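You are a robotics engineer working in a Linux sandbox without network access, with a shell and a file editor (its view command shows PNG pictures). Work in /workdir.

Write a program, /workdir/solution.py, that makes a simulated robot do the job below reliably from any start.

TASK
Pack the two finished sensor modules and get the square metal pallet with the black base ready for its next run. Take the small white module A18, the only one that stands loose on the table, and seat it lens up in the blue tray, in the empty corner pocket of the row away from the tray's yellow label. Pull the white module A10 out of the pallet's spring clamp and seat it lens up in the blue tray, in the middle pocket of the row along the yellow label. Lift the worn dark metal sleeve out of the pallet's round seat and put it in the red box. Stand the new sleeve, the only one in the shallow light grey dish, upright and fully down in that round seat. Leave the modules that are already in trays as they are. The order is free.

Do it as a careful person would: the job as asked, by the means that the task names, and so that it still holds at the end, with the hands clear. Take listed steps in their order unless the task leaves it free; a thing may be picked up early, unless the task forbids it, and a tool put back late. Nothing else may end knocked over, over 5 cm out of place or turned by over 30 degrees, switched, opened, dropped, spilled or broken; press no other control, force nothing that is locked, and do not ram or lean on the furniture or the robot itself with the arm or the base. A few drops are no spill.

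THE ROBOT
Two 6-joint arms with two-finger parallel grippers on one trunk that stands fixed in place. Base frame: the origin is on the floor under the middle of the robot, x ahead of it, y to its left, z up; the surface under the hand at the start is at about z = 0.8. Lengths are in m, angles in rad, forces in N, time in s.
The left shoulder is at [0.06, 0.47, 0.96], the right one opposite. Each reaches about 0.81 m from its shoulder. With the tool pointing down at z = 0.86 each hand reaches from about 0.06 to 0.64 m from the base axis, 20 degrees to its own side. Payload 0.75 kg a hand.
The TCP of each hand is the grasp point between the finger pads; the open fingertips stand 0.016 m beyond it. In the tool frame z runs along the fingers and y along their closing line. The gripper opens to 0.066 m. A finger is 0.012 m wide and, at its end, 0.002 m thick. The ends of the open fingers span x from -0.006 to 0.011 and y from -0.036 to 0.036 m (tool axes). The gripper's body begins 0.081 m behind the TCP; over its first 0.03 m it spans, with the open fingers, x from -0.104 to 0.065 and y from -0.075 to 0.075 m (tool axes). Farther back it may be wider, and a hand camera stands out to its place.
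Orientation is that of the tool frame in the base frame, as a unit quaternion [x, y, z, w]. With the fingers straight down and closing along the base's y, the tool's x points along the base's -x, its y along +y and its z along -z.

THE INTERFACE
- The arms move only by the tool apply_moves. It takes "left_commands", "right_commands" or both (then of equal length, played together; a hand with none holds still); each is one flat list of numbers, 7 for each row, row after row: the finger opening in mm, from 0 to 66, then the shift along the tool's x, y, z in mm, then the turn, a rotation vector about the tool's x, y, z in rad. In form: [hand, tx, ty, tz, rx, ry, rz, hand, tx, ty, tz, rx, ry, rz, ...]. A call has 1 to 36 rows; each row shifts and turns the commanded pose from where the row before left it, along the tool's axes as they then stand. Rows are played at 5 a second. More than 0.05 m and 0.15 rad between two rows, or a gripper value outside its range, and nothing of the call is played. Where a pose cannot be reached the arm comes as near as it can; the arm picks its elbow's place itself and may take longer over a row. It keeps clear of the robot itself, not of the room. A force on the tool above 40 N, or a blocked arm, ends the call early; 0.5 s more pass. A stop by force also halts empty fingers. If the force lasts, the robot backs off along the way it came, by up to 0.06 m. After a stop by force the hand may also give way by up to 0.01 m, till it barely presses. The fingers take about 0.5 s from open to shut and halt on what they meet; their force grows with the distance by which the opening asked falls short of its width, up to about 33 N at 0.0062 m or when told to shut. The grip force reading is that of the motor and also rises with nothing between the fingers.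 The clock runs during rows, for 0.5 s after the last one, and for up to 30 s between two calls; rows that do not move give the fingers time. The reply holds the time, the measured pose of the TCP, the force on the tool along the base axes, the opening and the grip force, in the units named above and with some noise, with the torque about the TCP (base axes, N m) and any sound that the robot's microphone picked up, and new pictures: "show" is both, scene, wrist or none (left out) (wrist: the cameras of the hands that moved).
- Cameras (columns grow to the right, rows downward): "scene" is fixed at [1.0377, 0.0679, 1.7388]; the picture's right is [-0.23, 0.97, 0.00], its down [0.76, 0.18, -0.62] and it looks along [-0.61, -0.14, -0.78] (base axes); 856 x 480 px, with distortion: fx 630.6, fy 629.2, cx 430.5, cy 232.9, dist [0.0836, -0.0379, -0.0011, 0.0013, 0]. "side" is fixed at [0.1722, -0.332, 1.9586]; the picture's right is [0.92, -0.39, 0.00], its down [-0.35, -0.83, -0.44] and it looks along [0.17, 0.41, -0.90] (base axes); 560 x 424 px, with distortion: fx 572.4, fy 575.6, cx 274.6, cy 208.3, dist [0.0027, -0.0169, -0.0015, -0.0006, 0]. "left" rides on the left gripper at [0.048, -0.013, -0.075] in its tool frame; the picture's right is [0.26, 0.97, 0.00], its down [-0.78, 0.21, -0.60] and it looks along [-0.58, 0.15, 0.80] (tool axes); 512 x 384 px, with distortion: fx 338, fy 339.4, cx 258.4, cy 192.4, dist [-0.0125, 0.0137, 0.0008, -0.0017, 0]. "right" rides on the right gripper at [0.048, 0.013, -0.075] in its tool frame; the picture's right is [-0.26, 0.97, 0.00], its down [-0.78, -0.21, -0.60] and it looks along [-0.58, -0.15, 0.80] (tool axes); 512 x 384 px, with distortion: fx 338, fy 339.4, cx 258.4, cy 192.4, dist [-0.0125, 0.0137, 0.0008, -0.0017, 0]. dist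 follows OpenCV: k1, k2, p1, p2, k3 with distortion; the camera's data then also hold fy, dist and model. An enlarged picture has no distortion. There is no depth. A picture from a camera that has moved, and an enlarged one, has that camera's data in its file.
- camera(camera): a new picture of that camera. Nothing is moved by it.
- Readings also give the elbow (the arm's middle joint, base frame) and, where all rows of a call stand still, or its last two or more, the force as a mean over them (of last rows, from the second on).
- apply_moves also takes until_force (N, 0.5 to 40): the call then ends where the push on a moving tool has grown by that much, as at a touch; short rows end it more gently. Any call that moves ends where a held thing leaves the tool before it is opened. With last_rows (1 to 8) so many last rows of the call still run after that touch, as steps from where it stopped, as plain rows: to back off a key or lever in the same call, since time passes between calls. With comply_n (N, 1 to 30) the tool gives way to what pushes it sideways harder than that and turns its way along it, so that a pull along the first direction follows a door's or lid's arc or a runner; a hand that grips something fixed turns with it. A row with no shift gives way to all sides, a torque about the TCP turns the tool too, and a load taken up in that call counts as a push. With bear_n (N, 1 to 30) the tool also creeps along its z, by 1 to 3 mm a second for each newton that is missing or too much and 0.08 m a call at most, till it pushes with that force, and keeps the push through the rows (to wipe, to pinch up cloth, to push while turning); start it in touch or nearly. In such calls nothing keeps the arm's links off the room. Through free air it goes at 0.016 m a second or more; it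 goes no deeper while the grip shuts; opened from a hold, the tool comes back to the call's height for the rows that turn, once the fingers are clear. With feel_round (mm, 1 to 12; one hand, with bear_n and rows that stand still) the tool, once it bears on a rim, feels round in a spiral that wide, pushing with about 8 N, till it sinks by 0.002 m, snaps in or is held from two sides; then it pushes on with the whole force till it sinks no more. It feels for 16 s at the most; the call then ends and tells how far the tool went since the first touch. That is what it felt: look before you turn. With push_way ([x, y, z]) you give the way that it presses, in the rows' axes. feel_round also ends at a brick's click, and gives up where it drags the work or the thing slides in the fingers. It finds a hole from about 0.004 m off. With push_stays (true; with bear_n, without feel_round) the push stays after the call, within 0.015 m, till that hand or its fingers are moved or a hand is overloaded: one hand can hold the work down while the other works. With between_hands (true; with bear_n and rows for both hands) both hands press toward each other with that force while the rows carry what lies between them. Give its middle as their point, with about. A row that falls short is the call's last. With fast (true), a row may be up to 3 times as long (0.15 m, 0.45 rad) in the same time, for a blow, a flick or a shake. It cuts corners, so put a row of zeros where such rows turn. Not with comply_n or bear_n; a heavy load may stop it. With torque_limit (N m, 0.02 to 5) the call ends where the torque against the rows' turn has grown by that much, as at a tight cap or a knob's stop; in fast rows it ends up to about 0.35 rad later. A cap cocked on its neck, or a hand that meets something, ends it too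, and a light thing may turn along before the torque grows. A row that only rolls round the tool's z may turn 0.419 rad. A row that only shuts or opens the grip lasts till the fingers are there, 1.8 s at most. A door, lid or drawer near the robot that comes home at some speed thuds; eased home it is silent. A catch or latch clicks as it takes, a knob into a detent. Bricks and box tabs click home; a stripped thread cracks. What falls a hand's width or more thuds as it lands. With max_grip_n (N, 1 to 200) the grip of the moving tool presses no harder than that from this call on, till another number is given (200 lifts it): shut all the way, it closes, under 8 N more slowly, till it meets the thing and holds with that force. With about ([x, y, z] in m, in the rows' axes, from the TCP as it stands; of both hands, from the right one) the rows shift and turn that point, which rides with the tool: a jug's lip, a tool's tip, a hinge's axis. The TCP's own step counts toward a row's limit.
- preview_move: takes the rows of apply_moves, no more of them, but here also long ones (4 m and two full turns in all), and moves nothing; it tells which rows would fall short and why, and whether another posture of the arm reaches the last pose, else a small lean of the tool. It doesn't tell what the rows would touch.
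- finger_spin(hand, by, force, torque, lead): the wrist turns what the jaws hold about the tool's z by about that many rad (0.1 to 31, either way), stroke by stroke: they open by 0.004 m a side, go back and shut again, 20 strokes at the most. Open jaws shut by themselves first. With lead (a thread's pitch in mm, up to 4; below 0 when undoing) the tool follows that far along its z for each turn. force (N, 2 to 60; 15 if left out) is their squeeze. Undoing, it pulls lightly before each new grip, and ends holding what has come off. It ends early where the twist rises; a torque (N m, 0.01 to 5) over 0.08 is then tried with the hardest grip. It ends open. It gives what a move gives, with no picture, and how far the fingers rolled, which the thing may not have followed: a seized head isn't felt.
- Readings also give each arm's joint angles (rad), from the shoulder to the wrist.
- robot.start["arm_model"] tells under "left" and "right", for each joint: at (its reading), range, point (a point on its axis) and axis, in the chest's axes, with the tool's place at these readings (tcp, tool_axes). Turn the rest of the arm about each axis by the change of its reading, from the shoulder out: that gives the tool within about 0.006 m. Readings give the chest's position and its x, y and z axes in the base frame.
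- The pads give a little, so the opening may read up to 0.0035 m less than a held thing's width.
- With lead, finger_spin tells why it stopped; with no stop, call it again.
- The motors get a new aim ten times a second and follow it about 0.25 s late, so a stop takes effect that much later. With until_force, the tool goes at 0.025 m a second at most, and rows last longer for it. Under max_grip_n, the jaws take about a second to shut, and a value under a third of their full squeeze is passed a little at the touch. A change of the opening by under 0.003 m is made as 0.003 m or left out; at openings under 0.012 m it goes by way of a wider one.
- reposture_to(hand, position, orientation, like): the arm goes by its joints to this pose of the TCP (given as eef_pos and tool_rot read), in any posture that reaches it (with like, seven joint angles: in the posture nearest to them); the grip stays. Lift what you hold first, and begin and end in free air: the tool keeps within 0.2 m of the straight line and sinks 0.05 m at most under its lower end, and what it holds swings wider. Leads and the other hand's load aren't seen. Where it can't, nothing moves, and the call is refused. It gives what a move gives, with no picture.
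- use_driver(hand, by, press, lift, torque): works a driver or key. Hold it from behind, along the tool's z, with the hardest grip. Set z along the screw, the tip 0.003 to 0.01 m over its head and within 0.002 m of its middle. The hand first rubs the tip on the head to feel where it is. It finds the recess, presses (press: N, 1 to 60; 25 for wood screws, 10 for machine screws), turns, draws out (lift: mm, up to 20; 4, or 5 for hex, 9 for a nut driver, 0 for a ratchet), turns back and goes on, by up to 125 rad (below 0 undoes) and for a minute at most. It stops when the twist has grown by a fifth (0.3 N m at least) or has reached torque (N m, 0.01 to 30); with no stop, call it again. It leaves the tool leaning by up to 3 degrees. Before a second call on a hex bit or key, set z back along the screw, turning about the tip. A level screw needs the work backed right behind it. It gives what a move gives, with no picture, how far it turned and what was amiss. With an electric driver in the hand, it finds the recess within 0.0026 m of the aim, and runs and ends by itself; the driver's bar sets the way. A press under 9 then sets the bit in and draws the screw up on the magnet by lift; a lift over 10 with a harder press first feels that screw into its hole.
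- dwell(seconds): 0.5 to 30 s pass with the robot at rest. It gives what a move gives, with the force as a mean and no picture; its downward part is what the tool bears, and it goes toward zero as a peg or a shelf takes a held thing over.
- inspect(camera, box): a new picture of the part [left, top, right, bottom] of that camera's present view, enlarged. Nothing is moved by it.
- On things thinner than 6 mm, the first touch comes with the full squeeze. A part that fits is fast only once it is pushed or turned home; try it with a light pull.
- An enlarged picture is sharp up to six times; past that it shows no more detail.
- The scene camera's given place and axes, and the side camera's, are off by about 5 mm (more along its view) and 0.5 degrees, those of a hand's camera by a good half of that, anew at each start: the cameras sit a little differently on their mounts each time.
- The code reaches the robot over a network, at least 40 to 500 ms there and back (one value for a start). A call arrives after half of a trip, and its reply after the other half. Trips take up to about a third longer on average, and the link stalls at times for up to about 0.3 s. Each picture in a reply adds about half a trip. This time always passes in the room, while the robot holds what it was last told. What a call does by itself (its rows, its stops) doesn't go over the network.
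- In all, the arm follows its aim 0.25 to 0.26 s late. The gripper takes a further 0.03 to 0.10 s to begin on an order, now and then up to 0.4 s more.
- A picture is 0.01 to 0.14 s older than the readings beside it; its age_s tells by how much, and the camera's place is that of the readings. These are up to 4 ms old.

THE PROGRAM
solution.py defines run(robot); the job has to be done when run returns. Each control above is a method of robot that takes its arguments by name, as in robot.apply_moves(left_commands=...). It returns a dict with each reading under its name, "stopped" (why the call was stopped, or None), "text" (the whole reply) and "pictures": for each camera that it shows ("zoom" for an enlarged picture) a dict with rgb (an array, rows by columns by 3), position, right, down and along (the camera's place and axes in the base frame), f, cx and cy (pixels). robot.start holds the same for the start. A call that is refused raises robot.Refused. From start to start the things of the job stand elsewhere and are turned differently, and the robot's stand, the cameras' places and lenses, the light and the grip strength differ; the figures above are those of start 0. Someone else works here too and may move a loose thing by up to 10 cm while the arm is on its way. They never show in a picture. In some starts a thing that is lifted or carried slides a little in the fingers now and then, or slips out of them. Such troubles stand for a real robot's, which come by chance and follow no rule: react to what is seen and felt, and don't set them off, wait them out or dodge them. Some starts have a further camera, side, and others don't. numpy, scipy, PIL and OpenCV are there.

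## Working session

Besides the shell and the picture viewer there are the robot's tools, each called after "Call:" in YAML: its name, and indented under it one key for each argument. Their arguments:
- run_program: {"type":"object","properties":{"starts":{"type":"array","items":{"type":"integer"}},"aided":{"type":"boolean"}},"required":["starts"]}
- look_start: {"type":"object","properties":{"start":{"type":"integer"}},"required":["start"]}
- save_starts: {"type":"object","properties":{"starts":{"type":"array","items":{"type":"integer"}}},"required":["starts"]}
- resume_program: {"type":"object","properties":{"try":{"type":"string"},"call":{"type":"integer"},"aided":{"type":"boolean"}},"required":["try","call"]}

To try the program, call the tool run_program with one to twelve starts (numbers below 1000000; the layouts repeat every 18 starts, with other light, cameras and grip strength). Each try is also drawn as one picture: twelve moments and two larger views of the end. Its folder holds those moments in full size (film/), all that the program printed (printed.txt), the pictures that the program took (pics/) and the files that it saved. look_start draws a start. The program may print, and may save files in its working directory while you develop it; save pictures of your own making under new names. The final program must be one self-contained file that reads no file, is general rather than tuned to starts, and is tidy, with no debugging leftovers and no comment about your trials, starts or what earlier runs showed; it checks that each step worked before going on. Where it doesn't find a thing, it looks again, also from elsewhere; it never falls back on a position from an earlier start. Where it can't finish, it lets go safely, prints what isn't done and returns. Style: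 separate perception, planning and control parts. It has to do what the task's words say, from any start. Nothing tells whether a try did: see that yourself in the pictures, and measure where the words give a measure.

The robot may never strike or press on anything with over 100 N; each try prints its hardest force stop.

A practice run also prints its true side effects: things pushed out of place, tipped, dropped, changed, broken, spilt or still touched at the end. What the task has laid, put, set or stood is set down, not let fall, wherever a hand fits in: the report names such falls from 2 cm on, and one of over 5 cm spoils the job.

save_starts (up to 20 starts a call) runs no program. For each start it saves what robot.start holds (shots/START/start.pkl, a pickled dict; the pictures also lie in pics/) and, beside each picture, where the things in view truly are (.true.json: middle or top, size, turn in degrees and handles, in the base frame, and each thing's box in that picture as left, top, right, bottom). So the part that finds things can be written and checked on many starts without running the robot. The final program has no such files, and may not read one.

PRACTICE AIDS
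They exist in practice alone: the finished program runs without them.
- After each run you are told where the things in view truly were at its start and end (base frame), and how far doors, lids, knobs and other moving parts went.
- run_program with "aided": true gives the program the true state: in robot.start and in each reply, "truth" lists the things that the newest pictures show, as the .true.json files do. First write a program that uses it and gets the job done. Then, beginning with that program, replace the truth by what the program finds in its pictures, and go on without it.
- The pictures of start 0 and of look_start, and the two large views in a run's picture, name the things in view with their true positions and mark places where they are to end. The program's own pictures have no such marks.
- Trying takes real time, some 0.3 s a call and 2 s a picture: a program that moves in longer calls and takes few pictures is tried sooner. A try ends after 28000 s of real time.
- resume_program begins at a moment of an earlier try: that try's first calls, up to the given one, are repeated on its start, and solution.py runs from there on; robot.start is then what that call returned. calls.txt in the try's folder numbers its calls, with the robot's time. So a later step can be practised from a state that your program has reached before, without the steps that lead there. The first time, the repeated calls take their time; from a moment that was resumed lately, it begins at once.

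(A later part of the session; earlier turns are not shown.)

```bash
cd /workdir && cat src/p6_planning.py src/p7_control.py
```

```text
# ======================================================================== planning

class Trouble(Exception):
    """A step did not come out as it should."""


class Lost(Trouble):
    """A thing is not where it was."""

    def __init__(self, name):
        super().__init__(f"{name} is not where it was")
        self.name = name


class Place:
    """Where a thing is to stand: a pose on a host, or on the table, with a rim of some height round it."""

    def __init__(self, host, stance, rim=0.0, leeway=5 * MM):
        self.host, self.stance, self.rim, self.leeway = host, stance, rim, leeway

    def pose(self, world):
        return world[self.host] @ self.stance if self.host else self.stance

    def holds(self, world, name):
        """Whether a thing stands here, upright and fully down."""
        T = inverse(self.pose(world)) @ world[name]
        return (np.linalg.norm(T[:2, 3]) < self.leeway + 1.5 * MM and abs(T[2, 3]) < 2 * MM
                and angle_between(T[:3, 2], EZ) < 4 * DEG)

    def turned(self, angle):
        return Place(self.host, self.stance @ standing(0, 0, angle, 0), self.rim, self.leeway)


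class Aim:
    """Where to aim within a rim, given the offsets at which a thing did not go in."""

    def __init__(self, leeway, sight):
        line = np.linspace(-4 * MM, 4 * MM, 21)
        self.leeway, self.errors = leeway, np.array(list(itertools.product(line, line)))
        along = self.errors @ unit(sight[:2])
        self.odds = np.exp(-0.5 * (((self.errors ** 2).sum(axis=1) - 0.7 * along ** 2) / (0.7 * MM) ** 2))

    def _fits(self, offsets):
        excess = np.linalg.norm(offsets[..., None, :] + self.errors, axis=-1) - self.leeway
        return 1 / (1 + np.exp(excess / (0.2 * MM)))

    def best(self):
        return np.append(self.errors[(self._fits(self.errors) @ self.odds).argmax()], 0)

    def failed(self, offset):
        self.odds *= 1.02 - self._fits(offset[:2])


class Grasp:
    """An arm, the pose of its tool in a thing's frame, and the thing's width between the fingers."""

    def __init__(self, side, T, width, cost=0.0):
        self.side, self.pose, self.width, self.cost = side, T, width, cost


def grasps_of(kind):
    """The ways to take a thing with the fingertips: a module by its body or, at need, by its lens tube."""
    if kind is MODULE:
        ways = [(turn, (0, 0, 5.3), 34 if turn % 180 else 22, 0) for turn in range(0, 360, 90)]
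        ways += [(turn, (LENS, 0, 19), 9.6, 3) for turn in range(0, 360, 20)]
    else:
        ways = [(0, (0, 0, 10), 14.6, 0)]
    grasps = []
    for side, (turn, lowest, width, cost), tilt in itertools.product(SIDES, ways, np.arange(-50, 51, 5) * DEG):
        R = rot(turn * DEG * EZ) @ rot(tilt * EY) @ POINTING_DOWN
        tip = (lowest + 5 * abs(math.sin(tilt)) * EZ) * MM
        grasps.append(Grasp(side, pose(tip - R @ TIP, R), width * MM, cost))
    return grasps


def backed(T, distance):
    return T @ pose(-distance * EZ)


def surface_points(solids, spacing):
    points = []
    for solid in solids:
        for corners in solid.corners[ConvexHull(solid.corners).simplices]:
            n = math.ceil(1.5 * np.linalg.norm(corners - np.roll(corners, 1, axis=0), axis=1).max() / spacing)
            points.append(np.array([(i, j, n - i - j) for i in range(n + 1) for j in range(n + 1 - i)]) @ corners / n)
    points = np.vstack(points)
    spaced = points[np.unique(np.round(points / spacing), axis=0, return_index=True)[1]]
    return np.vstack([spaced] + [solid.corners for solid in solids])


FINGER_POINTS = np.vstack([surface_points(finger_solids(0)[:1], 4 * MM), surface_points(finger_solids(0)[1:2], 9 * MM)])
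PALM_POINTS = {side: surface_points(palm_solids(side), 14 * MM) for side in SIDES}


class Room:
    """Tells how freely one arm stands among the things."""

    def __init__(self, world, side, opening, solids, but=None, caution=1.0):
        self.world, self.side, self.solids = world, side, [PLATFORM] + solids
        self.bounds = np.array([(solid.corners.min(axis=0), solid.corners.max(axis=0)) for solid in self.solids])
        finger = FINGER_POINTS + opening / 2 * EY
        self.points = np.vstack([finger, finger * (1, -1, 1), PALM_POINTS[side]])
        hand = world.hands[side]
        if hand.held and hand.held != but:
            self.points = np.vstack([self.points, apply(hand.hold, world.kinds[hand.held].corners)])
        self.depths = np.maximum(TIP[2] - self.points[:, 2], 0)
        self.margins = np.r_[0.4 * MM + caution * 0.05 * self.depths, np.full(8, 0.06)]
        self.at_tips = np.r_[self.depths < 12 * MM, np.zeros(8, bool)]

    def slack(self, q):
        """Spare room at the fingertips and at the rest of the arm, and the room above unknown things."""
        _, fore, tool = self.world.frames(self.side, q)
        points = np.vstack([apply(tool, self.points), apply(fore, np.linspace(0, FOREARM, 8)[:, None] * EZ)])
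        heights = points[:, 2] - TABLE
        distances = heights.copy()
        near = ((self.bounds[:, 0] < points.max(axis=0) + 0.1) & (self.bounds[:, 1] > points.min(axis=0) - 0.1)).all(axis=1)
        for index in np.flatnonzero(near):
            close = points[:, 2] - self.margins < self.bounds[index, 1, 2] + 0.04
            distances[close] = np.minimum(distances[close], self.solids[index].distance(points[close]))
        distances -= self.margins
        unknown = self.world.clutter.at(self.world.clutter.heights, points)
        return (distances[self.at_tips].min(), distances[~self.at_tips].min(),
                np.where(unknown > 0, heights - unknown, 1).min())

    def crowding(self, q, wanted):
        """From 0, with the wanted room all round, to 1 where the arm is about to touch something."""
        tips, rest, above = self.slack(q)
        return max(0, 1 - min(tips, rest) / wanted, min(0.7, 0.6 - above / 0.025))


def in_reach(q):
    return within_limits(q, 0.08) & (q[..., 2] > STRAIGHT_ELBOW + 0.36)


def between(corners, step):
    """Joint angles along straight stretches between the corners, at most `step` apart."""
    return np.vstack([corners[0]] + [np.linspace(a, b, math.ceil(np.abs(b - a).max() / step + 1e-9) + 1)[1:]
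                                     for a, b in zip(corners, corners[1:])])


class Planner:
    """Chooses grasps, places to put a thing down on the way, viewpoints and routes."""

    BACK, LIFT, SPREAD, DETOUR = 0.05, 0.035, 13 * MM, 6.0

    def __init__(self, world):
        self.world = world
        self.random = np.random.default_rng(0)

    def _awkwardness(self, side, T):
        """What it costs to work at tool poses of any array shape, leaving the things aside."""
        q = self.world.joints_for(side, np.stack([T, backed(T, self.BACK), shifted(T, self.LIFT * EZ)]))
        tilt = np.arccos(np.clip(-T[..., 2, 2], -1, 1))
        sight = unit(TIP - self.world.hands[side].mount[:3, 3])
        grazing = np.arccos(np.clip(-T[..., 2, :3] @ sight, -1, 1))
        stretch = np.maximum(0.75 + STRAIGHT_ELBOW - q[..., 2].min(axis=0), 0)
        cost = ((tilt / (28 * DEG)) ** 2 + (stretch / 0.3) ** 2 + (np.maximum(grazing - 45 * DEG, 0) / (25 * DEG)) ** 2
                + 0.02 * q[0, ..., 5] ** 2 + 0.02 * (q[0, ..., 5] - self.world.hands[side].joints[5]) ** 2 + 0.5 * np.maximum(np.abs(q[0, ..., 3]) - 0.5, 0))
        return np.where(in_reach(q).all(axis=0) & (tilt < 62 * DEG) & (np.abs(T[..., 2, 1]) < 0.3), cost, np.inf)

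    def _tightness(self, room, T):
        """What it costs to work at a tool pose for the things that stand round it."""
        poses = np.stack([T, backed(T, 0.4 * self.BACK), backed(T, self.BACK), shifted(T, self.LIFT * EZ)])
        least = np.full(3, np.inf)
        for q in self.world.joints_for(room.side, poses):
            least = np.minimum(least, room.slack(q))
            if least[1] < 0 or least[0] < -1.5 * MM:
                return np.inf
        tips, rest, above = least
        return max(-tips, 0) / MM + 3 * max(1 - rest / (9 * MM), 0) ** 2 + min(max(0.005 - above, 0) / 0.005, 5)

    def _free_spots(self, name):
        """Places on the bare table, well away from the things and within the ground that they span."""
        world, clutter = self.world, self.world.clutter
        corners = {other: apply(world[other], world.kinds[other].corners) for other in world.lying_about()}
        ground = ConvexHull(np.vstack([points[points[:, 2] < TABLE + 0.01, :2] for points in corners.values()]))
        free = cv2.erode(np.uint8(clutter.bare), np.ones((7, 7))).astype(bool)[::3, ::3]
        spots = np.c_[clutter.places[::3, ::3][free], np.full(free.sum(), TABLE + 2 * MM)]
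        spots = spots[(spots[:, :2] @ ground.equations[:, :2].T + ground.equations[:, 2]).max(axis=1) < 0]
        for other in set(corners) - {name}:
            for solid in world.kinds[other].hull:
                spots = spots[solid.moved(world[other]).distance(spots) > 0.04]
        places = [Place(None, standing(x, y)) for x, y, _ in thinned(spots, 24)] + [Place("pallet", PALLET_TOP)]
        turns = np.arange(0, 360, 30) * DEG if world.kinds[name].period else [0]
        return [place.turned(turn) for place in places for turn in turns]

    def carriage(self, name, goal):
        """The next grasp for a thing, and where to put it with that: at the goal, or where it can be taken anew."""
        plan = self._carriage(name, goal, 1.0) or self._carriage(name, goal, 0.3)
        if plan is None:
            raise Trouble(f"no way to bring {name} to its place")
        return plan

    def _carriage(self, name, goal, caution):
        world = self.world
        grasps = grasps_of(world.kinds[name])
        holder = next((hand for hand in world.hands.values() if hand.held == name), None)
        if holder:
            grasps.insert(0, Grasp(holder.side, inverse(holder.hold), holder.opening))
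        places = [Place(None, world[name]), goal] + self._free_spots(name)
        if world.kinds[name].period:
            turns = np.array([(0, math.pi * (place is goal)) for place in places])
        else:
            turns = np.tile(np.arange(0, 360, 15) * DEG, (len(places), 1))
        poses = np.array([[place.turned(turn).pose(world) for turn in row] for place, row in zip(places, turns)])
        costs = np.full((len(grasps),) + turns.shape, np.inf)
        for grasp, row in zip(grasps, costs):
            row[:2] = self._awkwardness(grasp.side, poses[:2] @ grasp.pose) + grasp.cost
            if np.isfinite(row).any() or holder and grasp is grasps[0]:
                row[2:] = self._awkwardness(grasp.side, poses[2:] @ grasp.pose) + grasp.cost
        checked = np.zeros(costs.shape, bool)
        if holder:
            costs[1:, 0], costs[0, 0], checked[0, 0] = np.inf, 0, True
        rooms = {(grasp.side, grasp.width): None for grasp in grasps}
        rooms = {(side, width): Room(world, side, width + self.SPREAD, world.hulls(name), name, caution) for side, width in rooms}
        while True:
            best = costs.min(axis=2)
            there, onward = best[:, :1] + best, best + best[:, 1:2] + self.DETOUR
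            onward[:, 1] = 0
            totals = there.min(axis=0) + onward.min(axis=0)
            stop = 1 + totals[1:].argmin()
            if not np.isfinite(totals[stop]):
                return None
            first, second = there[:, stop].argmin(), onward[:, stop].argmin()
            legs = [(first, 0), (first, stop)] + [(second, stop), (second, 1)] * int(stop > 1)
            legs = [(g, p, costs[g, p].argmin()) for g, p in legs]
            if all(checked[leg] for leg in legs):
                break
            for g, p, t in legs:
                if not checked[g, p, t]:
                    costs[g, p, t] += self._tightness(rooms[grasps[g].side, grasps[g].width], poses[p, t] @ grasps[g].pose)
                    checked[g, p, t] = True
        grasp, taken, put = grasps[first], turns[legs[0][1:]], turns[legs[1][1:]]
        return Grasp(grasp.side, standing(0, 0, taken, 0) @ grasp.pose, grasp.width), places[stop].turned(put - taken)

    def room(self, side):
        world = self.world
        return Room(world, side, world.hands[side].opening, world.hulls() + world.arm_solids(SIDES[side == "left"]))

    def roomiest(self, side, poses, costs, wanted):
        """The joints for the cheapest of these tool poses, counting in how crowded they are."""
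        room, best = self.room(side), (np.inf, None)
        joints = self.world.joints_for(side, np.array(poses))
        for index in np.argsort(costs):
            if costs[index] < best[0] and in_reach(joints[index]):
                crowding = room.crowding(joints[index], wanted)
                if crowding < 1 and costs[index] + 5 * crowding < best[0]:
                    best = costs[index] + 5 * crowding, joints[index]
        if best[1] is None:
            raise Trouble(f"no free place for the {side} hand")
        return best[1]

    def standoff(self, side, T):
        """Joints for a pose near T that leaves room for what is not yet known."""
        shifts = np.array(list(itertools.product(*[np.arange(-3, 4) * 0.012] * 2, (0, 0.012, 0.03))))
        return self.roomiest(side, [shifted(T, shift) for shift in shifts], np.linalg.norm(shifts, axis=1) / 0.02, 0.022)

    def viewpoint(self, side, point, distance):
        """Joints at which the hand's camera has a free view of a point."""
        hand = self.world.hands[side]
        sight = hand.mount[:3, :3] @ unit([0, -0.2, 1])
        outward = unit((point - SHOULDER[side]) * (1, 1, 0))
        solids = self.room(side).solids
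        poses, costs = [], []
        for yaw, tilt, scale in itertools.product(np.arange(12) * 30 * DEG, np.arange(4) * 15 * DEG, (1, 1.3, 1.7)):
            R = rot(tilt * np.cross(outward, EZ)) @ rot(yaw * EZ) @ POINTING_DOWN
            eye = point - scale * distance * R @ sight
            if not any(solid.hides(eye, point[None] + 0.03 * EZ, 0)[0] for solid in solids):
                poses.append(pose(eye - R @ hand.mount[:3, 3], R))
                travel = np.abs(self.world.joints_for(side, poses[-1]) - hand.joints).max()
                costs.append((angle_between(R @ sight, -EZ) / (35 * DEG)) ** 2 + 3 * (scale - 1) + 0.3 * travel)
        if not poses:
            raise Trouble("no free view")
        return self.roomiest(side, poses, costs, 0.04)

    def _detours(self, side, start, end):
        def aside(share, up, inward):
            T = self.world.tool(side, start + share * (end - start))
            toward = unit((SHOULDER[side] - T[:3, 3]) * (1, 1, 0))
            return np.clip(self.world.joints_for(side, shifted(T, up * EZ + inward * toward)), LOWEST + 0.1, HIGHEST - 0.1)

        yield [start, end]
        for up, inward in itertools.product((0.015, 0.035, 0.06, 0.1, 0.16), (0, 0.04, 0.1, 0.18)):
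            for shares in ((0.5,), (0,), (1,), (0, 1), (0.2, 0.8)):
                yield [start] + [aside(share, up, inward) for share in shares] + [end]

    def _scatter(self, start, end):
        for _ in range(150):
            sway = self.random.normal(size=(2, 6)) * (0.3, 0.3, 0.4, 0.15, 0.3, 0.3) * self.random.uniform(0.2, 1)
            yield [start, *np.clip(np.array([start, end]) + sway, LOWEST + 0.1, HIGHEST - 0.1), end]

    def route(self, side, end):
        """Corners, as joint angles, of a short way to the end that keeps clear of everything."""
        room, start = self.room(side), self.world.hands[side].joints
        ends = [room.crowding(q, 0.025) for q in (start, end)]

        def length(corners):
            tips = self.world.tool(side, between(corners, 0.3))[:, :3, 3]
            return np.linalg.norm(np.diff(tips, axis=0), axis=1).sum() + 0.02 * np.abs(np.diff(corners, axis=0)).sum()

        best = (np.inf, None)
        for candidates in (self._detours(side, start, end), self._scatter(start, end)):
            for cost, corners in sorted(((length(corners), corners) for corners in candidates), key=lambda pair: pair[0]):
                if cost >= best[0]:
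                    break
                path = between(corners, 0.04)
                for q in path[self.random.permutation(len(path))]:
                    crowding = room.crowding(q, 0.025)
                    allowed = max(0.85, *(at - 2 * np.abs(q - near).max() + 0.05 for at, near in zip(ends, (start, end))))
                    cost += np.inf if crowding > allowed else 0.12 * crowding ** 2
                    if cost >= best[0]:
                        break
                else:
                    best = cost, corners
            if best[1] is not None:
                return best[1]
        raise Trouble(f"no free way for the {side} arm")


# ======================================================================== control

class Play:
    """Learns how far short of their commands the soft joints of an arm come to rest.

    A Kalman filter over: the error of the commanded pose as it is kept track of (6), the sag of each
    joint (6), its friction against the way it went (6), and how the shoulder's two grow with the reach.
    """

    def __init__(self, side):
        self.side = side
        self.state = np.r_[np.zeros(6), (0, -5, -1, 0, 0, 0), (1.5, 17, 6, 1.5, 2.5, 2), -20, 25] * 1e-3
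        self.covariance = np.diag(np.r_[np.zeros(6), (1, 6, 4, 1.5, 3, 1.5), (0.7, 4, 2, 0.7, 1, 1), 25, 20] * 1e-3) ** 2

    def lose_track(self, q, shift, turn):
        A = adjoint(forward(self.side, q))
        self.covariance[:6], self.covariance[:, :6] = 0, 0
        self.covariance[:6, :6] = A @ spread(shift, turn) @ A.T

    def _terms(self, q, ways):
        reach = np.linalg.norm((apply(forward(self.side, q), -HAND * EZ) - SHOULDER[self.side])[:2])
        return np.c_[np.eye(6), np.diag(ways), np.outer(np.eye(6)[1], (reach - 0.4) * np.array([1, ways[1]]))]

    def command_for(self, q, ways):
        return q + self._terms(q, ways) @ self.state[6:]

    def learn(self, q, miss, ways, travel):
        """Takes in how far the joints missed; gives the correction of the commanded pose."""
        drift = (0.15 + min(travel, 1)) * np.array([0.5, 2.5, 1.5, 0.5, 1, 0.5]) * 1e-3
        self.covariance += np.diag(np.r_[np.zeros(6), drift, drift, 0, 0] ** 2)
        to_joints = np.linalg.inv(jacobian(self.side, q))
        H = np.c_[-to_joints @ adjoint(inverse(forward(self.side, q))), self._terms(q, ways)]
        noise = to_joints @ spread(0.4 * MM, 0.003) @ to_joints.T
        noise += np.diag(np.where(ways, np.array([0.7, 2, 1.5, 1, 1, 1]) * 1e-3, self.state[12:18] + 0.002) ** 2)
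        gain = self.covariance @ H.T @ np.linalg.inv(H @ self.covariance @ H.T + noise)
        self.covariance -= gain @ H @ self.covariance
        self.state += gain @ miss
        self.state[12:18] = np.maximum(self.state[12:18], 0)
        correction, self.state[:6] = twist(self.state[:6]), 0
        return correction


class Arm:
    """Drives one arm to wanted joint readings."""

    WIDEST, MOST_ROWS = 0.066, 36

    def __init__(self, robot, world, side):
        self.robot, self.world, self.side, self.hand = robot, world, side, world.hands[side]
        self.command, self.opening = self.hand.joints.copy(), self.WIDEST
        self.play = Play(side)
        self.play.lose_track(self.command, 8 * MM, 0.025)

    def _rows(self, commands):
        """Rows that lead through these joint commands, each with the command that it ends on."""
        rows, last = [], self.command
        for command in commands:
            whole = difference(forward(self.side, last), forward(self.side, command))
            count = 1 + int(max(np.linalg.norm(whole[:3]) / 0.045, np.linalg.norm(whole[3:]) / 0.135))
            stops = np.linspace(last, command, count + 1)
            poses = forward(self.side, stops)
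            for A, B, stop in zip(poses, poses[1:], stops[1:]):
                step = difference(A, B)
                rows.append(([self.opening / MM, *(step[:3] / MM), *step[3:]], stop))
            last = command
        return rows

    def _play(self, commands, show):
        rows = self._rows(commands)
        while rows:
            batch, rows = rows[:self.MOST_ROWS], rows[self.MOST_ROWS:]
            numbers = [float(number) for row, _ in batch for number in row]
            try:
                reply = self.robot.apply_moves(**{self.side + "_commands": numbers},
                                               show="wrist" if show and not rows else "none")
            except self.robot.Refused as refusal:
                raise Trouble(f"a move was refused ({refusal})") from refusal
            self.world.take_reading(reply)
            self.command = batch[-1][1]
            if reply["stopped"] or "out of reach" in reply["text"]:
                self.command = self.hand.joints.copy()
                self.play.lose_track(self.command, 5 * MM, 0.015)
                raise Trouble(f"the {self.side} arm did not get there ({reply['stopped'] or 'out of reach'})")
        return self.world.view(self.side, reply["pictures"][self.side]) if show else None

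    def follow(self, path, show=True, free=True):
        """Goes through the joint readings of the path, a row for each; gives the hand's view at the end."""
        start = last = self.hand.joints
        commands, ways = [], np.zeros(6)
        for q in path:
            moved = np.abs(q - last) > 0.0008
            ways, last = np.where(moved, np.sign(q - last), ways), np.where(moved, q, last)
            commands.append(self.play.command_for(last, ways))
        view = self._play(commands + commands[-1:] * 5 + [self.play.command_for(last, 0.3 * ways)], show)
        if free:
            correction = self.play.learn(last, last - self.hand.joints, ways, np.abs(last - start).max())
            self.command = joints_for(self.side, correction @ forward(self.side, self.command))
        return view

    def glide(self, T, pace=10 * MM, show=True, free=True):
        """Takes the tool along a straight line to where it truly is at T."""
        start = self.world.tool(self.side)
        step = difference(start, T)
        count = 1 + int(max(np.linalg.norm(step[:3]) / pace, np.linalg.norm(step[3:]) / 0.06))
        shares = np.sin(np.arange(1, count + 1) / count * math.pi / 2)
        path = self.world.joints_for(self.side, np.array([start @ twist(share * step) for share in shares]))
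        if not within_limits(path).all():
            raise Trouble(f"the {self.side} arm cannot reach that far")
        return self.follow(path, show, free)

    def travel(self, corners, show=True):
        """Goes by straight stretches of its joints, easing in and out of each."""
        path = []
        for a, b in zip(corners, corners[1:]):
            tips = forward(self.side, np.linspace(a, b, 6))[:, :3, 3]
            length = np.linalg.norm(np.diff(tips, axis=0), axis=1).sum()
            count = 2 + int(max(length / 0.025, np.linalg.norm(b - a) / 0.09))
            shares = np.arange(1, count + 1) / count
            path.extend(a + np.outer(shares - 0.1 * np.sin(2 * math.pi * shares), b - a))
        return self.follow(path, show)

    def grip(self, opening, show=False):
        self.opening = min(opening, self.WIDEST)
        return self._play([self.command] * 2, show)


class Scout:
    """Takes pictures, and finds the things in them."""

    AREA = (0.2, 0.78), (-0.5, 0.58)
    LARGE = {"pallet": PALLET, "tray": TRAY, "box": BOX, "dish": DISH, "post": POST}

    def __init__(self, robot, world):
        self.robot, self.world = robot, world

    def look(self, camera):
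        return self.world.view(camera, self.robot.camera(camera=camera)["pictures"][camera])

    def close_up(self, view, points):
        """An enlarged picture of the part of a view that holds the points; None if it does not hold them."""
        pixels, depth = view.project(points)
        middle = (pixels.min(axis=0) + pixels.max(axis=0)) / 2
        if depth.min() < 0.02 or not view.inside(middle, -10):
            return None
        size = view.size * np.clip(((np.ptp(pixels, axis=0) + 24) / view.size).max(), 1 / 6, 1)
        corner = np.clip(middle - size / 2, 0, view.size - size)
        reply = self.robot.inspect(camera=view.camera, box=[int(n) for n in (*corner, *(corner + size))])
        return self.world.view(view.camera, reply["pictures"]["zoom"])

    def study(self, view, but=None):
        """Learns from the large things that a view shows well."""
        for name in self.LARGE:
            if name in self.world and name != but:
                self.world.observe(view, name, least=0.3)

    def find_large(self, view, name):
        world, kind = self.world, self.LARGE[name]
        area = [(at - 0.12, at + 0.12) for at in world[name][:2, 3]] if name in world.lost else self.AREA
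        world.aim(view)
        for fit in search(view, kind, *area)[:3]:
            if fit.evidence < 0.1 or not has_colours(view, kind.shape, fit.pose):
                continue
            T = standing(*fit.pose[:2, 3], yaw_of(fit.pose))
            close = self.close_up(view, apply(T, kind.sought.corners)) or view
            _, seen, _ = world.try_pose(close, kind, T, resting(T, 4 * MM, 4 * DEG))
            if seen.score > (0.16 if kind.shape.patches else 0.38) and seen.share > 0.25:
                world.enter(name, kind, T, resting(T, 0.015, 5 * DEG))
                world.observe(close, name, least=0.1)
                return True
        return False

    def find_small(self, view, name, kind, around, reach, host=None, level=0.0):
        """Looks closely for a module or a sleeve that stands within reach of a point."""
        world = self.world
        corners = around * (1, 1, 0) + np.array(list(itertools.product(*[(-reach - 0.02, reach + 0.02)] * 2,
                                                                       (TABLE + level, TABLE + level + 0.03))))
        close = self.close_up(view, corners)
        if close is None:
            return False
        world.aim(close, but=name)
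        spans = [(middle - reach, middle + reach) for middle in around[:2]]
        fits = search(close, kind, *spans, stances=[pose(level * EZ)], count=6)
        if not fits or fits[0].evidence < 0.22:
            return False
        T = standing(*fits[0].pose[:2, 3], yaw_of(fits[0].pose), TABLE + level)
        world.enter(name, kind, T, resting(T, 0.01, 5 * DEG), host)
        world.observe(close, name)
        return True

    def find_loose_module(self, view, name, area=AREA):
        self.world.aim(view, but=name)
        spots, strengths = dark_spots(view, *area)
        if not len(spots):
            return False
        bare = bare_around(view, bare_table(view), spots)
        for index in np.argsort(-np.minimum(strengths, 0.6) * bare ** 2)[:10]:
            if bare[index] > 0.4 and self.find_small(view, name, MODULE, np.append(spots[index], 0), 0.018):
                return True
        return False

    def find_in_pockets(self, view):
        """Which of the tray's pockets the view shows filled (True) or empty (False)."""
        world, found = self.world, {}
        close = self.close_up(view, apply(world["tray"], TRAY.corners))
        if close is None or world.observe(close, "tray").evidence < 0.25:
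            return found
        for pocket, stance in POCKETS.items():
            world.aim(close, but=pocket)
            poses = [world["tray"] @ stance @ standing(0, 0, turn, 0) for turn in (0, math.pi)]
            fit = max((locate(close, MODULE.shape, Fit(T, resting(T, MM, 2 * DEG))) for T in poses),
                      key=lambda fit: fit.evidence)
            if fit.share > 0.5 and fit.count > 60:
                found[pocket] = fit.score > 0.25
                if found[pocket]:
                    T = min(poses, key=lambda T: np.linalg.norm(difference(T, fit.pose)))
                    world.enter(pocket, MODULE, T, resting(T, MM, 2 * DEG), "tray")
        return found
```

```bash
cd /workdir && cat src/p8_job.py dev/hooks.py; cat dev/sm.sh dev/lg.sh dev/ed.py build.sh
```

```text
# ======================================================================== the job

class Job:
    def __init__(self, robot):
        self.world = World(robot.start)
        self.planner, self.scout = Planner(self.world), Scout(robot, self.world)
        self.arms = {side: Arm(robot, self.world, side) for side in SIDES}
        self.filled = {}

    def rest_joints(self, side):
        inward = -25 * DEG if side == "left" else 25 * DEG
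        return joints_for(side, standing(*SHOULDER[side][:2], inward, 0) @ standing(0.22, 0, inward, 1.1)
                          @ pose(rotation=POINTING_DOWN))

    def draw_back(self, side):
        start, rest = self.world.hands[side].joints, self.rest_joints(side)
        self.arms[side].travel([start, np.r_[start[0], rest[1:5], start[5]], rest], show=False)

    def go(self, side, joints, show=True):
        return self.arms[side].travel(self.planner.route(side, joints), show)

    def park(self, side):
        if np.abs(self.world.hands[side].joints - self.rest_joints(side)).max() > 0.1:
            self.go(side, self.rest_joints(side), show=False)

    def vantages(self, points):
        """Views of the bench: from the cameras as they stand with the free hands parked, then from over the points."""
        world = self.world
        free = [side for side, hand in world.hands.items() if not hand.held]
        for side in free:
            self.park(side)
        for camera in (*world.given, *SIDES):
            yield self.scout.look(camera)
        for point in points:
            for side in sorted(SIDES, key=lambda side: (side not in free, np.linalg.norm(point - SHOULDER[side]))):
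                try:
                    self.park(SIDES[side == "left"])
                    view = self.go(side, self.planner.viewpoint(side, point, 0.25))
                except Trouble:
                    continue
                yield view
                break

    def find(self, view, name):
        world, scout = self.world, self.scout
        if name in scout.LARGE:
            return scout.find_large(view, name)
        if name == "new":
            return "dish" in world and scout.find_small(view, "new", NEW_SLEEVE, world["dish"][:3, 3], 0.045, "dish", DISH_FLOOR[2, 3])
        if name in ("A18", "A10"):
            area = [(at - 0.13, at + 0.13) for at in world[name][:2, 3]] if name in world.lost else scout.AREA
            return scout.find_loose_module(view, name, area)

    def seek(self, name):
        world = self.world
        for view in self.vantages([world[name][:3, 3] * (1, 1, 0) + TABLE * EZ]):
            for other in self.scout.LARGE:
                if other in world and view.camera in world.given:
                    world.observe(view, other, least=0.3)
            if self.find(view, name):
                return
        raise Trouble(f"{name} cannot be found")

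    def survey(self):
        world, scout = self.world, self.scout
        for side in SIDES:
            self.draw_back(side)
        views = []
        for view in self.vantages([]):
            if view.camera in SIDES:
                world.calibrate(view)
            scout.study(view)
            for name in scout.LARGE:
                if name not in world:
                    scout.find_large(view, name)
            if "tray" in world and len(self.filled) < len(POCKETS):
                self.filled = {**scout.find_in_pockets(view), **self.filled}
            for name in ("new", "A18"):
                if name not in world:
                    self.find(view, name)
            views.append(view)
        for name, kind, stance in (("A10", MODULE, CLAMP), ("worn", WORN_SLEEVE, SEAT)):
            world.enter(name, kind, world["pallet"] @ stance, resting(stance, 1.5 * MM, 2 * DEG), "pallet")
        for view in views:
            world.aim(view)
            world.clutter.add(view, world.hulls())

    def check(self, view, name, share=0.0):
        """Learns from a view of the hand's camera, which has to show the thing where it is believed."""
        world, host = self.world, self.world.hosts[name]
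        host_seen = host and world.observe(view, host, least=0.3).score > World.SEEN
        world.belief.loosen(name, resting(world[name], 0.25 * MM, 0.25 * MM / world.kinds[name].radius))
        fit = world.observe(view, name)
        if fit.score < World.SEEN and fit.share >= share:
            raise Lost(name if host_seen or not host else host)

    def check_held(self, view):
        hand = self.world.hands[view.camera]
        if hand.opening < 4 * MM:
            raise Lost(hand.held)
        self.world.observe_held(view)

    def steer(self, side, wanted, point, check, slop, tries=5):
        """Moves the tool to a pose that the pictures keep correcting, till a point of it is near enough."""
        for _ in range(tries):
            check(self.arms[side].glide(wanted()))
            miss = apply(self.world.tool(side), point) - apply(wanted(), point)
            if np.linalg.norm(miss / slop) < 1:
                break
        return miss

    def pick(self, name, grasp):
        world, side = self.world, grasp.side
        arm, hand = self.arms[side], world.hands[side]
        self.park(SIDES[side == "left"])
        arm.grip(grasp.width + Planner.SPREAD)

        def wanted(back):
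            return lambda: backed(world[name] @ grasp.pose, back)

        def check(view):
            self.check(view, name)

        view = self.go(side, self.planner.standoff(side, wanted(0.085)()))
        self.scout.study(view, but=world.hosts[name])
        self.check(view, name, share=0.5)
        self.steer(side, wanted(Planner.BACK), TIP, check, 3 * MM)
        self.steer(side, wanted(0.018), TIP, check, 2 * MM)
        self.steer(side, wanted(0), TIP, check, 1.3 * MM, tries=4)
        view = arm.grip(0, show=True)
        if abs(hand.opening - grasp.width + 1.5 * MM) > 4 * MM:
            raise Trouble(f"the fingers did not close on {name}")
        world.belief.loosen(name, resting(world[name], MM, 2 * DEG))
        world.observe(view, name, least=0.1)
        world.take_hold(view, name)
        self.check_held(arm.glide(shifted(world.tool(side), Planner.LIFT * EZ), 6 * MM, free=False))

    def put(self, side, place):
        world, arm, hand = self.world, self.arms[side], self.world.hands[side]
        name = hand.held

        def wanted(shift):
            return lambda: shifted(place.pose(world), shift) @ inverse(hand.hold)

        def offset():
            return world[name][:3, 3] - place.pose(world)[:3, 3]

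        def check(view):
            self.check_held(view)
            if place.host:
                self.check(view, place.host)
            else:
                self.scout.study(view)

        view = self.go(side, self.planner.standoff(side, wanted((Planner.LIFT + 0.005) * EZ)()))
        self.check_held(view)
        self.scout.study(view, but=place.host)
        check(view)
        self.steer(side, wanted((place.rim + 0.012) * EZ), hand.hold[:3, 3], check, 2.5 * MM)
        aim = Aim(place.leeway, world[name][:3, 3] - view.pose[:3, 3])
        for _ in range(6):
            lateral = aim.best()
            self.steer(side, wanted(lateral + (place.rim + 0.0025) * EZ), hand.hold[:3, 3], check,
                       np.array([0.45 * place.leeway] * 2 + [2 * MM]))
            for depth in (0.5 * MM, 2.5 * MM):
                if offset()[2] > MM:
                    check(arm.glide(wanted(lateral - depth * EZ)(), 3 * MM, free=False))
            if offset()[2] < 1.6 * MM:
                break
            aim.failed(offset())
        else:
            raise Trouble(f"{name} does not go down into its place")
        world.let_go(arm.grip(hand.opening + 9 * MM, show=True), place.host, place.pose(world)[2, 3])
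        self.check(arm.glide(backed(world.tool(side), Planner.BACK)), name)

    def recover(self):
        for side, hand in self.world.hands.items():
            arm = self.arms[side]
            if not hand.held and arm.opening == 0:
                arm.grip(hand.opening + 9 * MM)
            if self.world.tool(side)[2, 3] < TABLE + 0.1:
                arm.glide(shifted(self.world.tool(side), 0.04 * EZ) if hand.held else backed(self.world.tool(side), 0.05), show=False)

    def achieve(self, name, goal):
        world = self.world
        for _ in range(8):
            try:
                for lost in list(world.lost):
                    self.seek(lost)
                grasp, place = self.planner.carriage(name, goal)
                if world.hands[grasp.side].held != name:
                    self.pick(name, grasp)
                    grasp, place = self.planner.carriage(name, goal)
                self.put(grasp.side, place)
                if goal.holds(world, name):
                    return True
            except Trouble as trouble:
                print(trouble)
                if "cannot be found" in str(trouble):
                    world.lost.clear()
                    return False
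                if isinstance(trouble, Lost):
                    world.lose(trouble.name)
                self.recover()
        return False

    def run(self):
        self.survey()
        corner = next(pocket for pocket in ((1, -1), (1, 1)) if not self.filled.get(pocket, True))
        for name, goal in (("worn", Place("box", BOX_FLOOR, leeway=12 * MM)),
                           ("A10", Place("tray", POCKETS[-1, 0], 4 * MM, 1.5 * MM)),
                           ("A18", Place("tray", POCKETS[corner], 4 * MM, 1.5 * MM)),
                           ("new", Place("pallet", SEAT, 4.2 * MM, 1.3 * MM))):
            if not self.achieve(name, goal):
                print("Not done:", name)
        for side in SIDES:
            self.park(side)


def run(robot):
    Job(robot).run()


# ---------------------------------------------------------------- dev hooks
import pickle as _pk, traceback as _tb, time as _time, os as _os
np.set_printoptions(precision=1, suppress=True, linewidth=200)
_LOG, _REC, _N, _OBS = [], [], [0], []
_DRAW = _os.environ.get("DRAW")


def _log(*a):
    _LOG.append(f"[{_N[0]}] " + " ".join(str(x) for x in a))


def _d(A, B):
    d = difference(A, B)
    return np.r_[d[:3] * 1000, d[3:] / DEG]


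class _Robot:
    def __init__(s, r):
        s.r, s.start, s.Refused = r, r.start, r.Refused
        _REC.append(("start", {}, s._slim(r.start)))

    def _slim(s, rep):
        rep = dict(rep)
        rep["pictures"] = {k: dict(c, rgb=cv2.imencode(".png", np.asarray(c["rgb"]))[1]) if not _DRAW else None for k, c in rep.get("pictures", {}).items()}
        return rep

    def __getattr__(s, name):
        def call(**kw):
            _N[0] += 1
            rep = getattr(s.r, name)(**kw)
            _REC.append((name, kw, s._slim(rep)))
            _watch(rep)
            extra = [l for l in rep["text"].split("\n") if l and not l.startswith(("time", "left", "right", "chest"))]
            if name == "apply_moves" and extra: _log("TEXT", extra)
            if name == "apply_moves":
                side = "left" if "left_commands" in kw else "right"
                _log("move", side[0], "t=%.0f" % rep["time"], "rows", len(kw[side + "_commands"]) // 7, "open %.1f" % (rep[side + "_opening"] * 1000), "F", np.array(rep[side + "_wrist_force"]))
            return rep
        return call


def _overlay(view, shape, T, tag):
    if not _DRAW: return
    im = cv2.resize(view.rgb[..., ::-1].copy(), None, fx=2, fy=2, interpolation=cv2.INTER_CUBIC)
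    o = Outline(view, shape, T)
    if len(o):
        for p, k in zip(o.pixels, o.matches(1.0)[1]):
            cv2.circle(im, tuple(np.round(((p + .5) * 2 - .5) * 8).astype(int)), 8, (0, 255, 0) if k > 0.4 else (0, 0, 255), -1, cv2.LINE_AA, 3)
    cv2.imwrite(f"{_DRAW}/{_N[0]:03d}_{tag}.jpg", im)


def _wrap(cls, name):
    def deco(f):
        old = getattr(cls, name)
        setattr(cls, name, lambda *a, **k: f(old, *a, **k))
    return deco


@_wrap(World, "observe")
def _(old, w, view, name, **k):
    rel = inverse(view.pose) @ w[name]
    fit = old(w, view, name, **k)
    _OBS.append((_N[0], name, view.camera, view.pose.copy(), inverse(view.pose) @ w[name], fit.score, [s.planes.astype(np.float32) for s in view.screens] if fit.count and not isinstance(name, tuple) else None))
    if fit.count:
        _log("  obs", view.camera[:2], name, "sc %.2f n %d sh %.2f" % (fit.score, fit.count, fit.share), "inn", _d(rel, inverse(view.pose) @ w[name]))
        _overlay(view, w.kinds[name].shape, w[name], str(name))
    return fit


@_wrap(World, "take_hold")
def _(old, w, view, name):
    old(w, view, name)
    h = w.hands[view.camera]
    _log("HOLD", name, "n", len(h.sight.rows), "mid", apply(h.hold, (0, 0, 0.01)) * 1000, "axis", h.hold[:3, 2] / DEG)
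    _overlay(view, h.sight, w[name], "hold")


@_wrap(World, "observe_held")
def _(old, w, view):
    h = w.hands[view.camera]
    H, n = h.hold, len(_FITS)
    fit = old(w, view)
    still, slid = _FITS[-2:]
    T = w.tool(h.side) @ H
    _log("  held", h.held, "still %.2f slid %.2f" % (still.evidence, slid.evidence), _d(T, slid.pose), "SLID" if h.hold is not H else "", _truth(h.held))
    _overlay(view, h.sight, w[h.held], "held")
    return fit


@_wrap(World, "let_go")
def _(old, w, view, *a):
    name = w.hands[view.camera].held
    T = w[name]
    old(w, view, *a)
    _log("  LETGO", name, "settled %.2f askew %.2f" % tuple(f.evidence for f in _FITS[-2:]), _d(T, _FITS[-2].pose), _d(T, _FITS[-1].pose), _truth(name))
    _overlay(view, w.hands[view.camera].sight, w[name], "letgo")


_FITS, _locate = [], locate


def locate(*a):
    _FITS[:] = _FITS[-3:] + [_locate(*a)]
    return _FITS[-1]


_IDX = {"A18": (0, 1), "A10": (2, 3), "worn": (4, 5), "new": (6, 7)}
_LAST = {}


def _truth(name):
    t = _REC[-1][2].get("truth")
    if not t or len(t) < 8 or t[7]["name"] != "round pallet seat": return ""
    a, b = (t[i] for i in _IDX[name])
    return "true %s tilt %s" % (np.round((np.array(a["centre"]) - b.get("top", b.get("centre"))) * 1000).astype(int), a["tilt"])


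def _watch(rep):
    t = rep.get("truth")
    if not t or len(t) < 8 or t[7]["name"] != "round pallet seat": return
    for i, n in enumerate(("A18", "pk18", "A10", "pk10", "worn", "box", "new", "seat")):
        p = np.array(t[i].get("centre", t[i].get("top")))
        held = any(rep.get(s + "_gripper_force", 0) > 5 and np.linalg.norm(p - rep[s + "_eef_pos"]) < 0.06 for s in SIDES)
        if "left_opening" not in rep: held = _LAST.get(n, (0, 0))[1]
        if n in _LAST and not held and np.linalg.norm(p - _LAST[n][0]) > 0.0025:
            _log("TRUTH", n, "was held" if _LAST[n][1] else "moved", np.round(_LAST[n][0] * 1000).astype(int), np.round(p * 1000).astype(int), "tilt", t[i].get("tilt"), "yaw", t[i]["yaw"])
        _LAST[n] = p, held


@_wrap(World, "try_pose")
def _(old, w, view, kind, T, cov, ties=None):
    r = old(w, view, kind, T, cov, ties)
    if ties is None: _log("  try", view.camera[:2], (T[:2, 3] * 1000), "sc %.2f n %d sh %.2f" % (r[1].score, r[1].count, r[1].share))
    return r


@_wrap(World, "calibrate")
def _(old, w, view):
    m = w.hands[view.camera].mount
    fit = old(w, view)
    _log("  cal", view.camera, "%.2f" % fit.score, _d(m, w.hands[view.camera].mount))
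    return fit


@_wrap(Arm, "follow")
def _(old, a, path, *x, **k):
    q0 = a.hand.joints.copy()
    r = old(a, path, *x, **k)
    _log("  bend %.2f dq" % (path[-1][2] - STRAIGHT_ELBOW), np.round((path[-1] - q0) * 1000).astype(int), "miss", (path[-1] - a.hand.joints) * 1000, "mm", (forward(a.side, a.hand.joints) - forward(a.side, path[-1]))[:3, 3] * 1000)
    return r


@_wrap(Planner, "carriage")
def _(old, p, name, goal):
    _pk.dump((p.world.belief.values, {s: (h.joints, h.opening, h.mount, h.held, h.hold) for s, h in p.world.hands.items()}, list(p.world.kinds), p.world.hosts, p.world.clutter.__dict__), open(f"{_DRAW or '.'}/plan{_N[0]:03d}.pkl", "wb"))
    g, pl = old(p, name, goal)
    _log("PLAN", name, g.side, "w %.0f tilt %.0f" % (g.width * 1000, math.degrees(math.asin(g.pose[2, 0]))), "to", pl.host, pl.pose(p.world)[:3, 3] * 1000, "yaw %.0f" % (yaw_of(pl.pose(p.world)) / DEG))
    return g, pl


@_wrap(Job, "steer")
def _(old, j, *a, **k):
    n = _N[0]
    r = old(j, *a, **k)
    _log("STEER", _N[0] - n, "miss", r * 1000)
    return r


@_wrap(Job, "put")
def _(old, j, side, place):
    name = j.world.hands[side].held
    r = old(j, side, place)
    _log("PUT", name, _d(place.pose(j.world), j.world[name]), _truth(name), "play", j.arms[side].play.state[6:] * 1000, "err", j.world.belief[side][:6] / DEG, j.world.belief[side][6:] * 1000)
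    return r


@_wrap(Job, "survey")
def _(old, j):
    old(j)
    _log("SURVEY", {n: (*np.round(j.world[n][:2, 3] * 1000).astype(int).tolist(), round(yaw_of(j.world[n]) / DEG)) for n in j.world.kinds}, j.filled)


_search = search


def search(view, kind, *a, **k):
    r = _search(view, kind, *a, **k)
    _log("  search", view.camera, "r%.0f" % (kind.radius * 1000), [("%.2f" % f.evidence, *np.round(f.pose[:2, 3] * 1000).astype(int).tolist()) for f in r[:3]])
    return r


_run, _print = run, print


def print(*a):
    _log("PRINT", *a)
    _print(*a)


def run(robot):
    t0 = _time.process_time()
    try:
        _run(_Robot(robot))
    except BaseException:
        _log(_tb.format_exc())
        _print(_tb.format_exc()[-600:])
    finally:
        _log("cpu %.0f" % (_time.process_time() - t0))
        open(f"{_DRAW}/log.txt" if _DRAW else "log.txt", "w").write("\n".join(_LOG) + "\n")
        if not _DRAW: _pk.dump(_REC, open("rec.pkl", "wb"))
        _pk.dump(_OBS, open(f"{_DRAW}/obs.pkl" if _DRAW else "obs.pkl", "wb"))
#!/bin/sh
# dev/sm.sh RUN [pattern]: summary of all starts of a run
for d in /workdir/runs/$1_start*; do echo "== ${d##*/} $(tail -1 $d/log.txt)"; grep -E "${2:-TRUTH|SLID|PRINT|TEXT|Error|Trouble}" $d/log.txt | sed -E 's/ +/ /g; s/\[ /[/g; s/ \]/]/g; s/-0\.( |\])/0\1/g; s/\.( |\])/\1/g' | cut -c1-${3:-130} | uniq -f1 | head -${4:-14}; done
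#!/bin/sh
# dev/lg.sh RUN from to [pattern]
awk -v a=$2 -v b=$3 '/^\[/{n=substr($1,2)+0; if(n>=a&&n<=b)print}' /workdir/runs/$1/log.txt | grep -E "${4:-.}" | sed -E 's/ +/ /g; s/\[ /[/g; s/ \]/]/g; s/-0\.( |\])/0\1/g; s/\.( |\])/\1/g' | cut -c1-230
def sub(f,a,b,n=1):
    f='/workdir/src/'+f if not f.startswith(('/','dev')) else f
    s=open(f).read(); assert s.count(a)>=1,(f,a); assert n==0 or s.count(a)==1,('many',f,a); open(f,'w').write(s.replace(a,b))
def span(f,a,b,new):
    "replace from the start of a up to (not including) b; b None = to the end"
    f='/workdir/src/'+f if not f.startswith(('/','dev')) else f
    s=open(f).read(); i=s.index(a); j=len(s) if b is None else s.index(b,i+1); open(f,'w').write(s[:i]+new+s[j:])
#!/bin/sh
# ./build.sh -> final solution.py ; ./build.sh dev -> with logging hooks
cd /workdir
if [ "$1" = dev ]; then cat src/p*.py dev/hooks.py > solution.py; else cat src/p*.py > solution.py; fi
python3 -c "import ast;ast.parse(open('solution.py').read())"
```

```bash
cd /workdir && sed -n 286,328p src/p4_perception.py; ls runs; cat dev/replay.py dev/lib.py dev/crop.py
```

```text
                found.append((total[i, j] / max(len(outline), 40),
                              shifted(T, ((i - rows) * cell, (j - columns) * cell, 0))))
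    best = []
    for score, T in sorted(found, key=lambda pair: -pair[0]):
        near = [other for other in best if np.linalg.norm(other[:3, 3] - T[:3, 3]) < 0.6 * kind.radius]
        if len(near) < 3 and all(np.linalg.norm(difference(other, T)[3:]) > 25 * DEG for other in near):
            best.append(T)
        if len(best) == count:
            break
    return best


def search(view, kind, xs, ys, stances=(np.eye(4),), count=8):
    """Fits of a thing anywhere within an area, the best first."""
    flips = np.arange(0, kind.period, kind.sought.period) if kind.period else [0]
    starts = [T @ standing(0, 0, flip, 0) for stance in stances
              for T in sweep(view, kind.sought, stance, xs, ys, count) for flip in flips]
    fits = [refine(view, kind.shape, Fit(T, resting(T, 0.01, 6 * DEG, 0.004, 0.5 * DEG)), reach=2.5) for T in starts]
    return sorted(fits, key=lambda fit: -fit.evidence)


def has_colours(view, shape, T):
    return all(np.percentile(sample(view.tones, view.project(apply(T, points))[0]) @ hue, 65) > 0.3
               for points, hue in shape.patches)


def bare_table(view):
    """Mask of the pixels that show the table and nothing on it."""
    gx, gy = view.slopes(1.0)
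    smooth = ~cv2.dilate(np.uint8((gx * gx + gy * gy).sum(axis=2) > 0.17 ** 2), np.ones((3, 3))).astype(bool)
    tones = cv2.GaussianBlur(view.tones, (0, 0), 1.5)
    grid = np.stack(np.meshgrid(np.arange(0.3, 0.7, 0.01), np.arange(-0.4, 0.5, 0.01), TABLE), axis=-1)
    pixels, depth = view.project(grid.reshape(-1, 3))
    u, v = pixels[view.inside(pixels)].astype(int).T
    if smooth[v, u].sum() < 50:
        return np.zeros(smooth.shape, np.uint8)
    change = tones - np.median(tones[v, u][smooth[v, u]], axis=0)
    level = change.mean(axis=2)
    smooth &= (level > -0.6) & (np.linalg.norm(change - level[..., None], axis=2) < 0.13)
    _, labels, stats, _ = cv2.connectedComponentsWithStats(np.uint8(smooth), connectivity=4)
    wide = stats[:, cv2.CC_STAT_AREA] * (np.median(depth) / view.focal[0]) ** 2 > 0.07 ** 2
    bare = cv2.dilate(np.uint8(wide[labels] & smooth), np.ones((5, 5)))
    return cv2.morphologyEx(bare, cv2.MORPH_CLOSE, np.ones((5, 5)))
002_start2
003_start12
004_start12
004_start14
004_start5
004_start9
005_start1
005_start12
006_start12
007_start12
008_start12
008_start2
009_start12
010_start12
010_start7
011_start0
011_start12
011_start3
011_start7
012_start0
012_start1
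012_start2
012_start4
012_start5
012_start6
012_start7
012_start8
# python3 dev/replay.py RUN [old]: replays recorded replies through the current (or that run's) code; overlays in /tmp/rp
import sys,os,pickle,glob,shutil,cv2
run_dir='/workdir/runs/'+sys.argv[1]
shutil.rmtree('/tmp/rp',ignore_errors=True); os.makedirs('/tmp/rp'); os.environ['DRAW']='/tmp/rp'
src=open(run_dir+'/solution.py').read() if len(sys.argv)>2 else ''.join(open(f).read() for f in sorted(glob.glob('/workdir/src/p*.py'))+['/workdir/dev/hooks.py'])
open('/tmp/rp/src.py','w').write(src)
G={}; exec(compile(src,'/tmp/rp/src.py','exec'),G)
REC=pickle.load(open(run_dir+'/rec.pkl','rb'))
def fat(rep): return dict(rep,pictures={k:dict(c,rgb=cv2.imdecode(c['rgb'],1)) for k,c in rep['pictures'].items()})
class End(BaseException): pass
class Fake:
    class Refused(Exception): pass
    def __init__(s): s.start=fat(REC[0][2]); s.i=0
    def __getattr__(s,name):
        def call(**kw):
            s.i+=1
            if s.i>=len(REC) or REC[s.i][0]!=name: raise End(f'diverged at {s.i}')
            return fat(REC[s.i][2])
        return call
G['run'](Fake())
import glob,pickle,sys,json,os
sys.path.insert(0,'/workdir/dev')
exec(''.join(open(f).read() for f in sorted(glob.glob('/workdir/src/p*.py'))))
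np.set_printoptions(precision=3,suppress=True,linewidth=170)
from mont import mont
def pics(run):
    L=pickle.load(open(f'/workdir/runs/{run}/log.pkl','rb')); o={}
    for e in L:
        if e['kind']=='pic':
            for k,c in e['rep']['pictures'].items():
                o[f"{e['side']}_{e['tag']}{'_z' if k=='zoom' else ''}"]=dict(c,state=e.get('state'),side=e['side'])
    return o
def draw(view,items,s=1,crop=None):
    im=cv2.resize(view.rgb[...,::-1].copy(),None,fx=s,fy=s,interpolation=cv2.INTER_CUBIC)
    for shape,T in items:
        o=Outline(view,shape,T)
        if not len(o): continue
        off,w=o.matches(1.0)
        for p,k in zip(o.pixels,w):
            cv2.circle(im,tuple(np.round(((p+.5)*s-.5)*8).astype(int)),5,(0,255,0) if k>0.4 else (0,0,255),-1,cv2.LINE_AA,3)
    return im
def things(start):
    t=json.load(open(f'/workdir/shots/{start}/pics/000_scene.true.json'))['things']
    d={k:np.array(t[i].get('centre',t[i].get('top'))) for i,k in enumerate(['A18','pk18','A10','pk10','worn','box','new','seat'])}
    o=dict(A18=standing(*d['A18'][:2],t[0]['yaw']*DEG),box=standing(*d['box'][:2],t[5]['yaw']*DEG),
      pallet=standing(d['seat'][0]-.021,d['seat'][1]-.012),tray=standing(d['pk10'][0]+.027,d['pk10'][1]),
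      A10=standing(*d['A10'][:2],-90*DEG,.859),A17=standing(d['pk10'][0]+.054,d['pk10'][1]+.054,-90*DEG,.805),
      worn=standing(*d['worn'][:2],0,.847),new=standing(*d['new'][:2],0,.804),dish=standing(*d['new'][:2],-86*DEG))
    return o
def tri(views,pix,origin):
    A=np.zeros((3,3));b=np.zeros(3);rs=[]
    for v,p in zip(views,pix):
        e=v.pose[:3,3]; r=unit(v.on_level([p],0.5)[0]-e); M=np.eye(3)-np.outer(r,r); A+=M;b+=M@e; rs.append((M,e))
    X=np.linalg.solve(A,b)
    return (X-origin)*1000,max(np.linalg.norm(M@(X-e)) for M,e in rs)*1000
KINDS=dict(pallet=PALLET,tray=TRAY,box=BOX,dish=DISH,post=POST,A18=MODULE,A10=MODULE,worn=WORN_SLEEVE,new=NEW_SLEEVE)
def load_plan(path):
    vals,hands,names,hosts,cl=pickle.load(open(path,'rb'))
    w=World(pickle.load(open('/workdir/shots/0/start.pkl','rb')))
    for n in names: w.enter(n,KINDS.get(n,MODULE),vals[n],spread(MM,DEG))
    w.belief.values.update(vals); w.hosts=hosts; w.clutter.__dict__.update(cl)
    for s,h in w.hands.items(): h.joints,h.opening,h.mount,h.held,h.hold=hands[s]
    return w
# python3 dev/crop.py cols scale x0,y0,x1,y1 names...   (from /tmp/rp) -> v/a.png
import sys,cv2,glob
sys.path.insert(0,'/workdir/dev')
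from mont import mont
x0,y0,x1,y1=map(int,sys.argv[3].split(','))
fs=[f for n in sys.argv[4:] for f in sorted(glob.glob(f'/tmp/rp/{n}*.jpg'))]
mont([cv2.imread(f)[y0:y1,x0:x1] for f in fs],'/workdir/v/a.png',int(sys.argv[1]),float(sys.argv[2]),[f.split('/')[-1][:-4] for f in fs])
```

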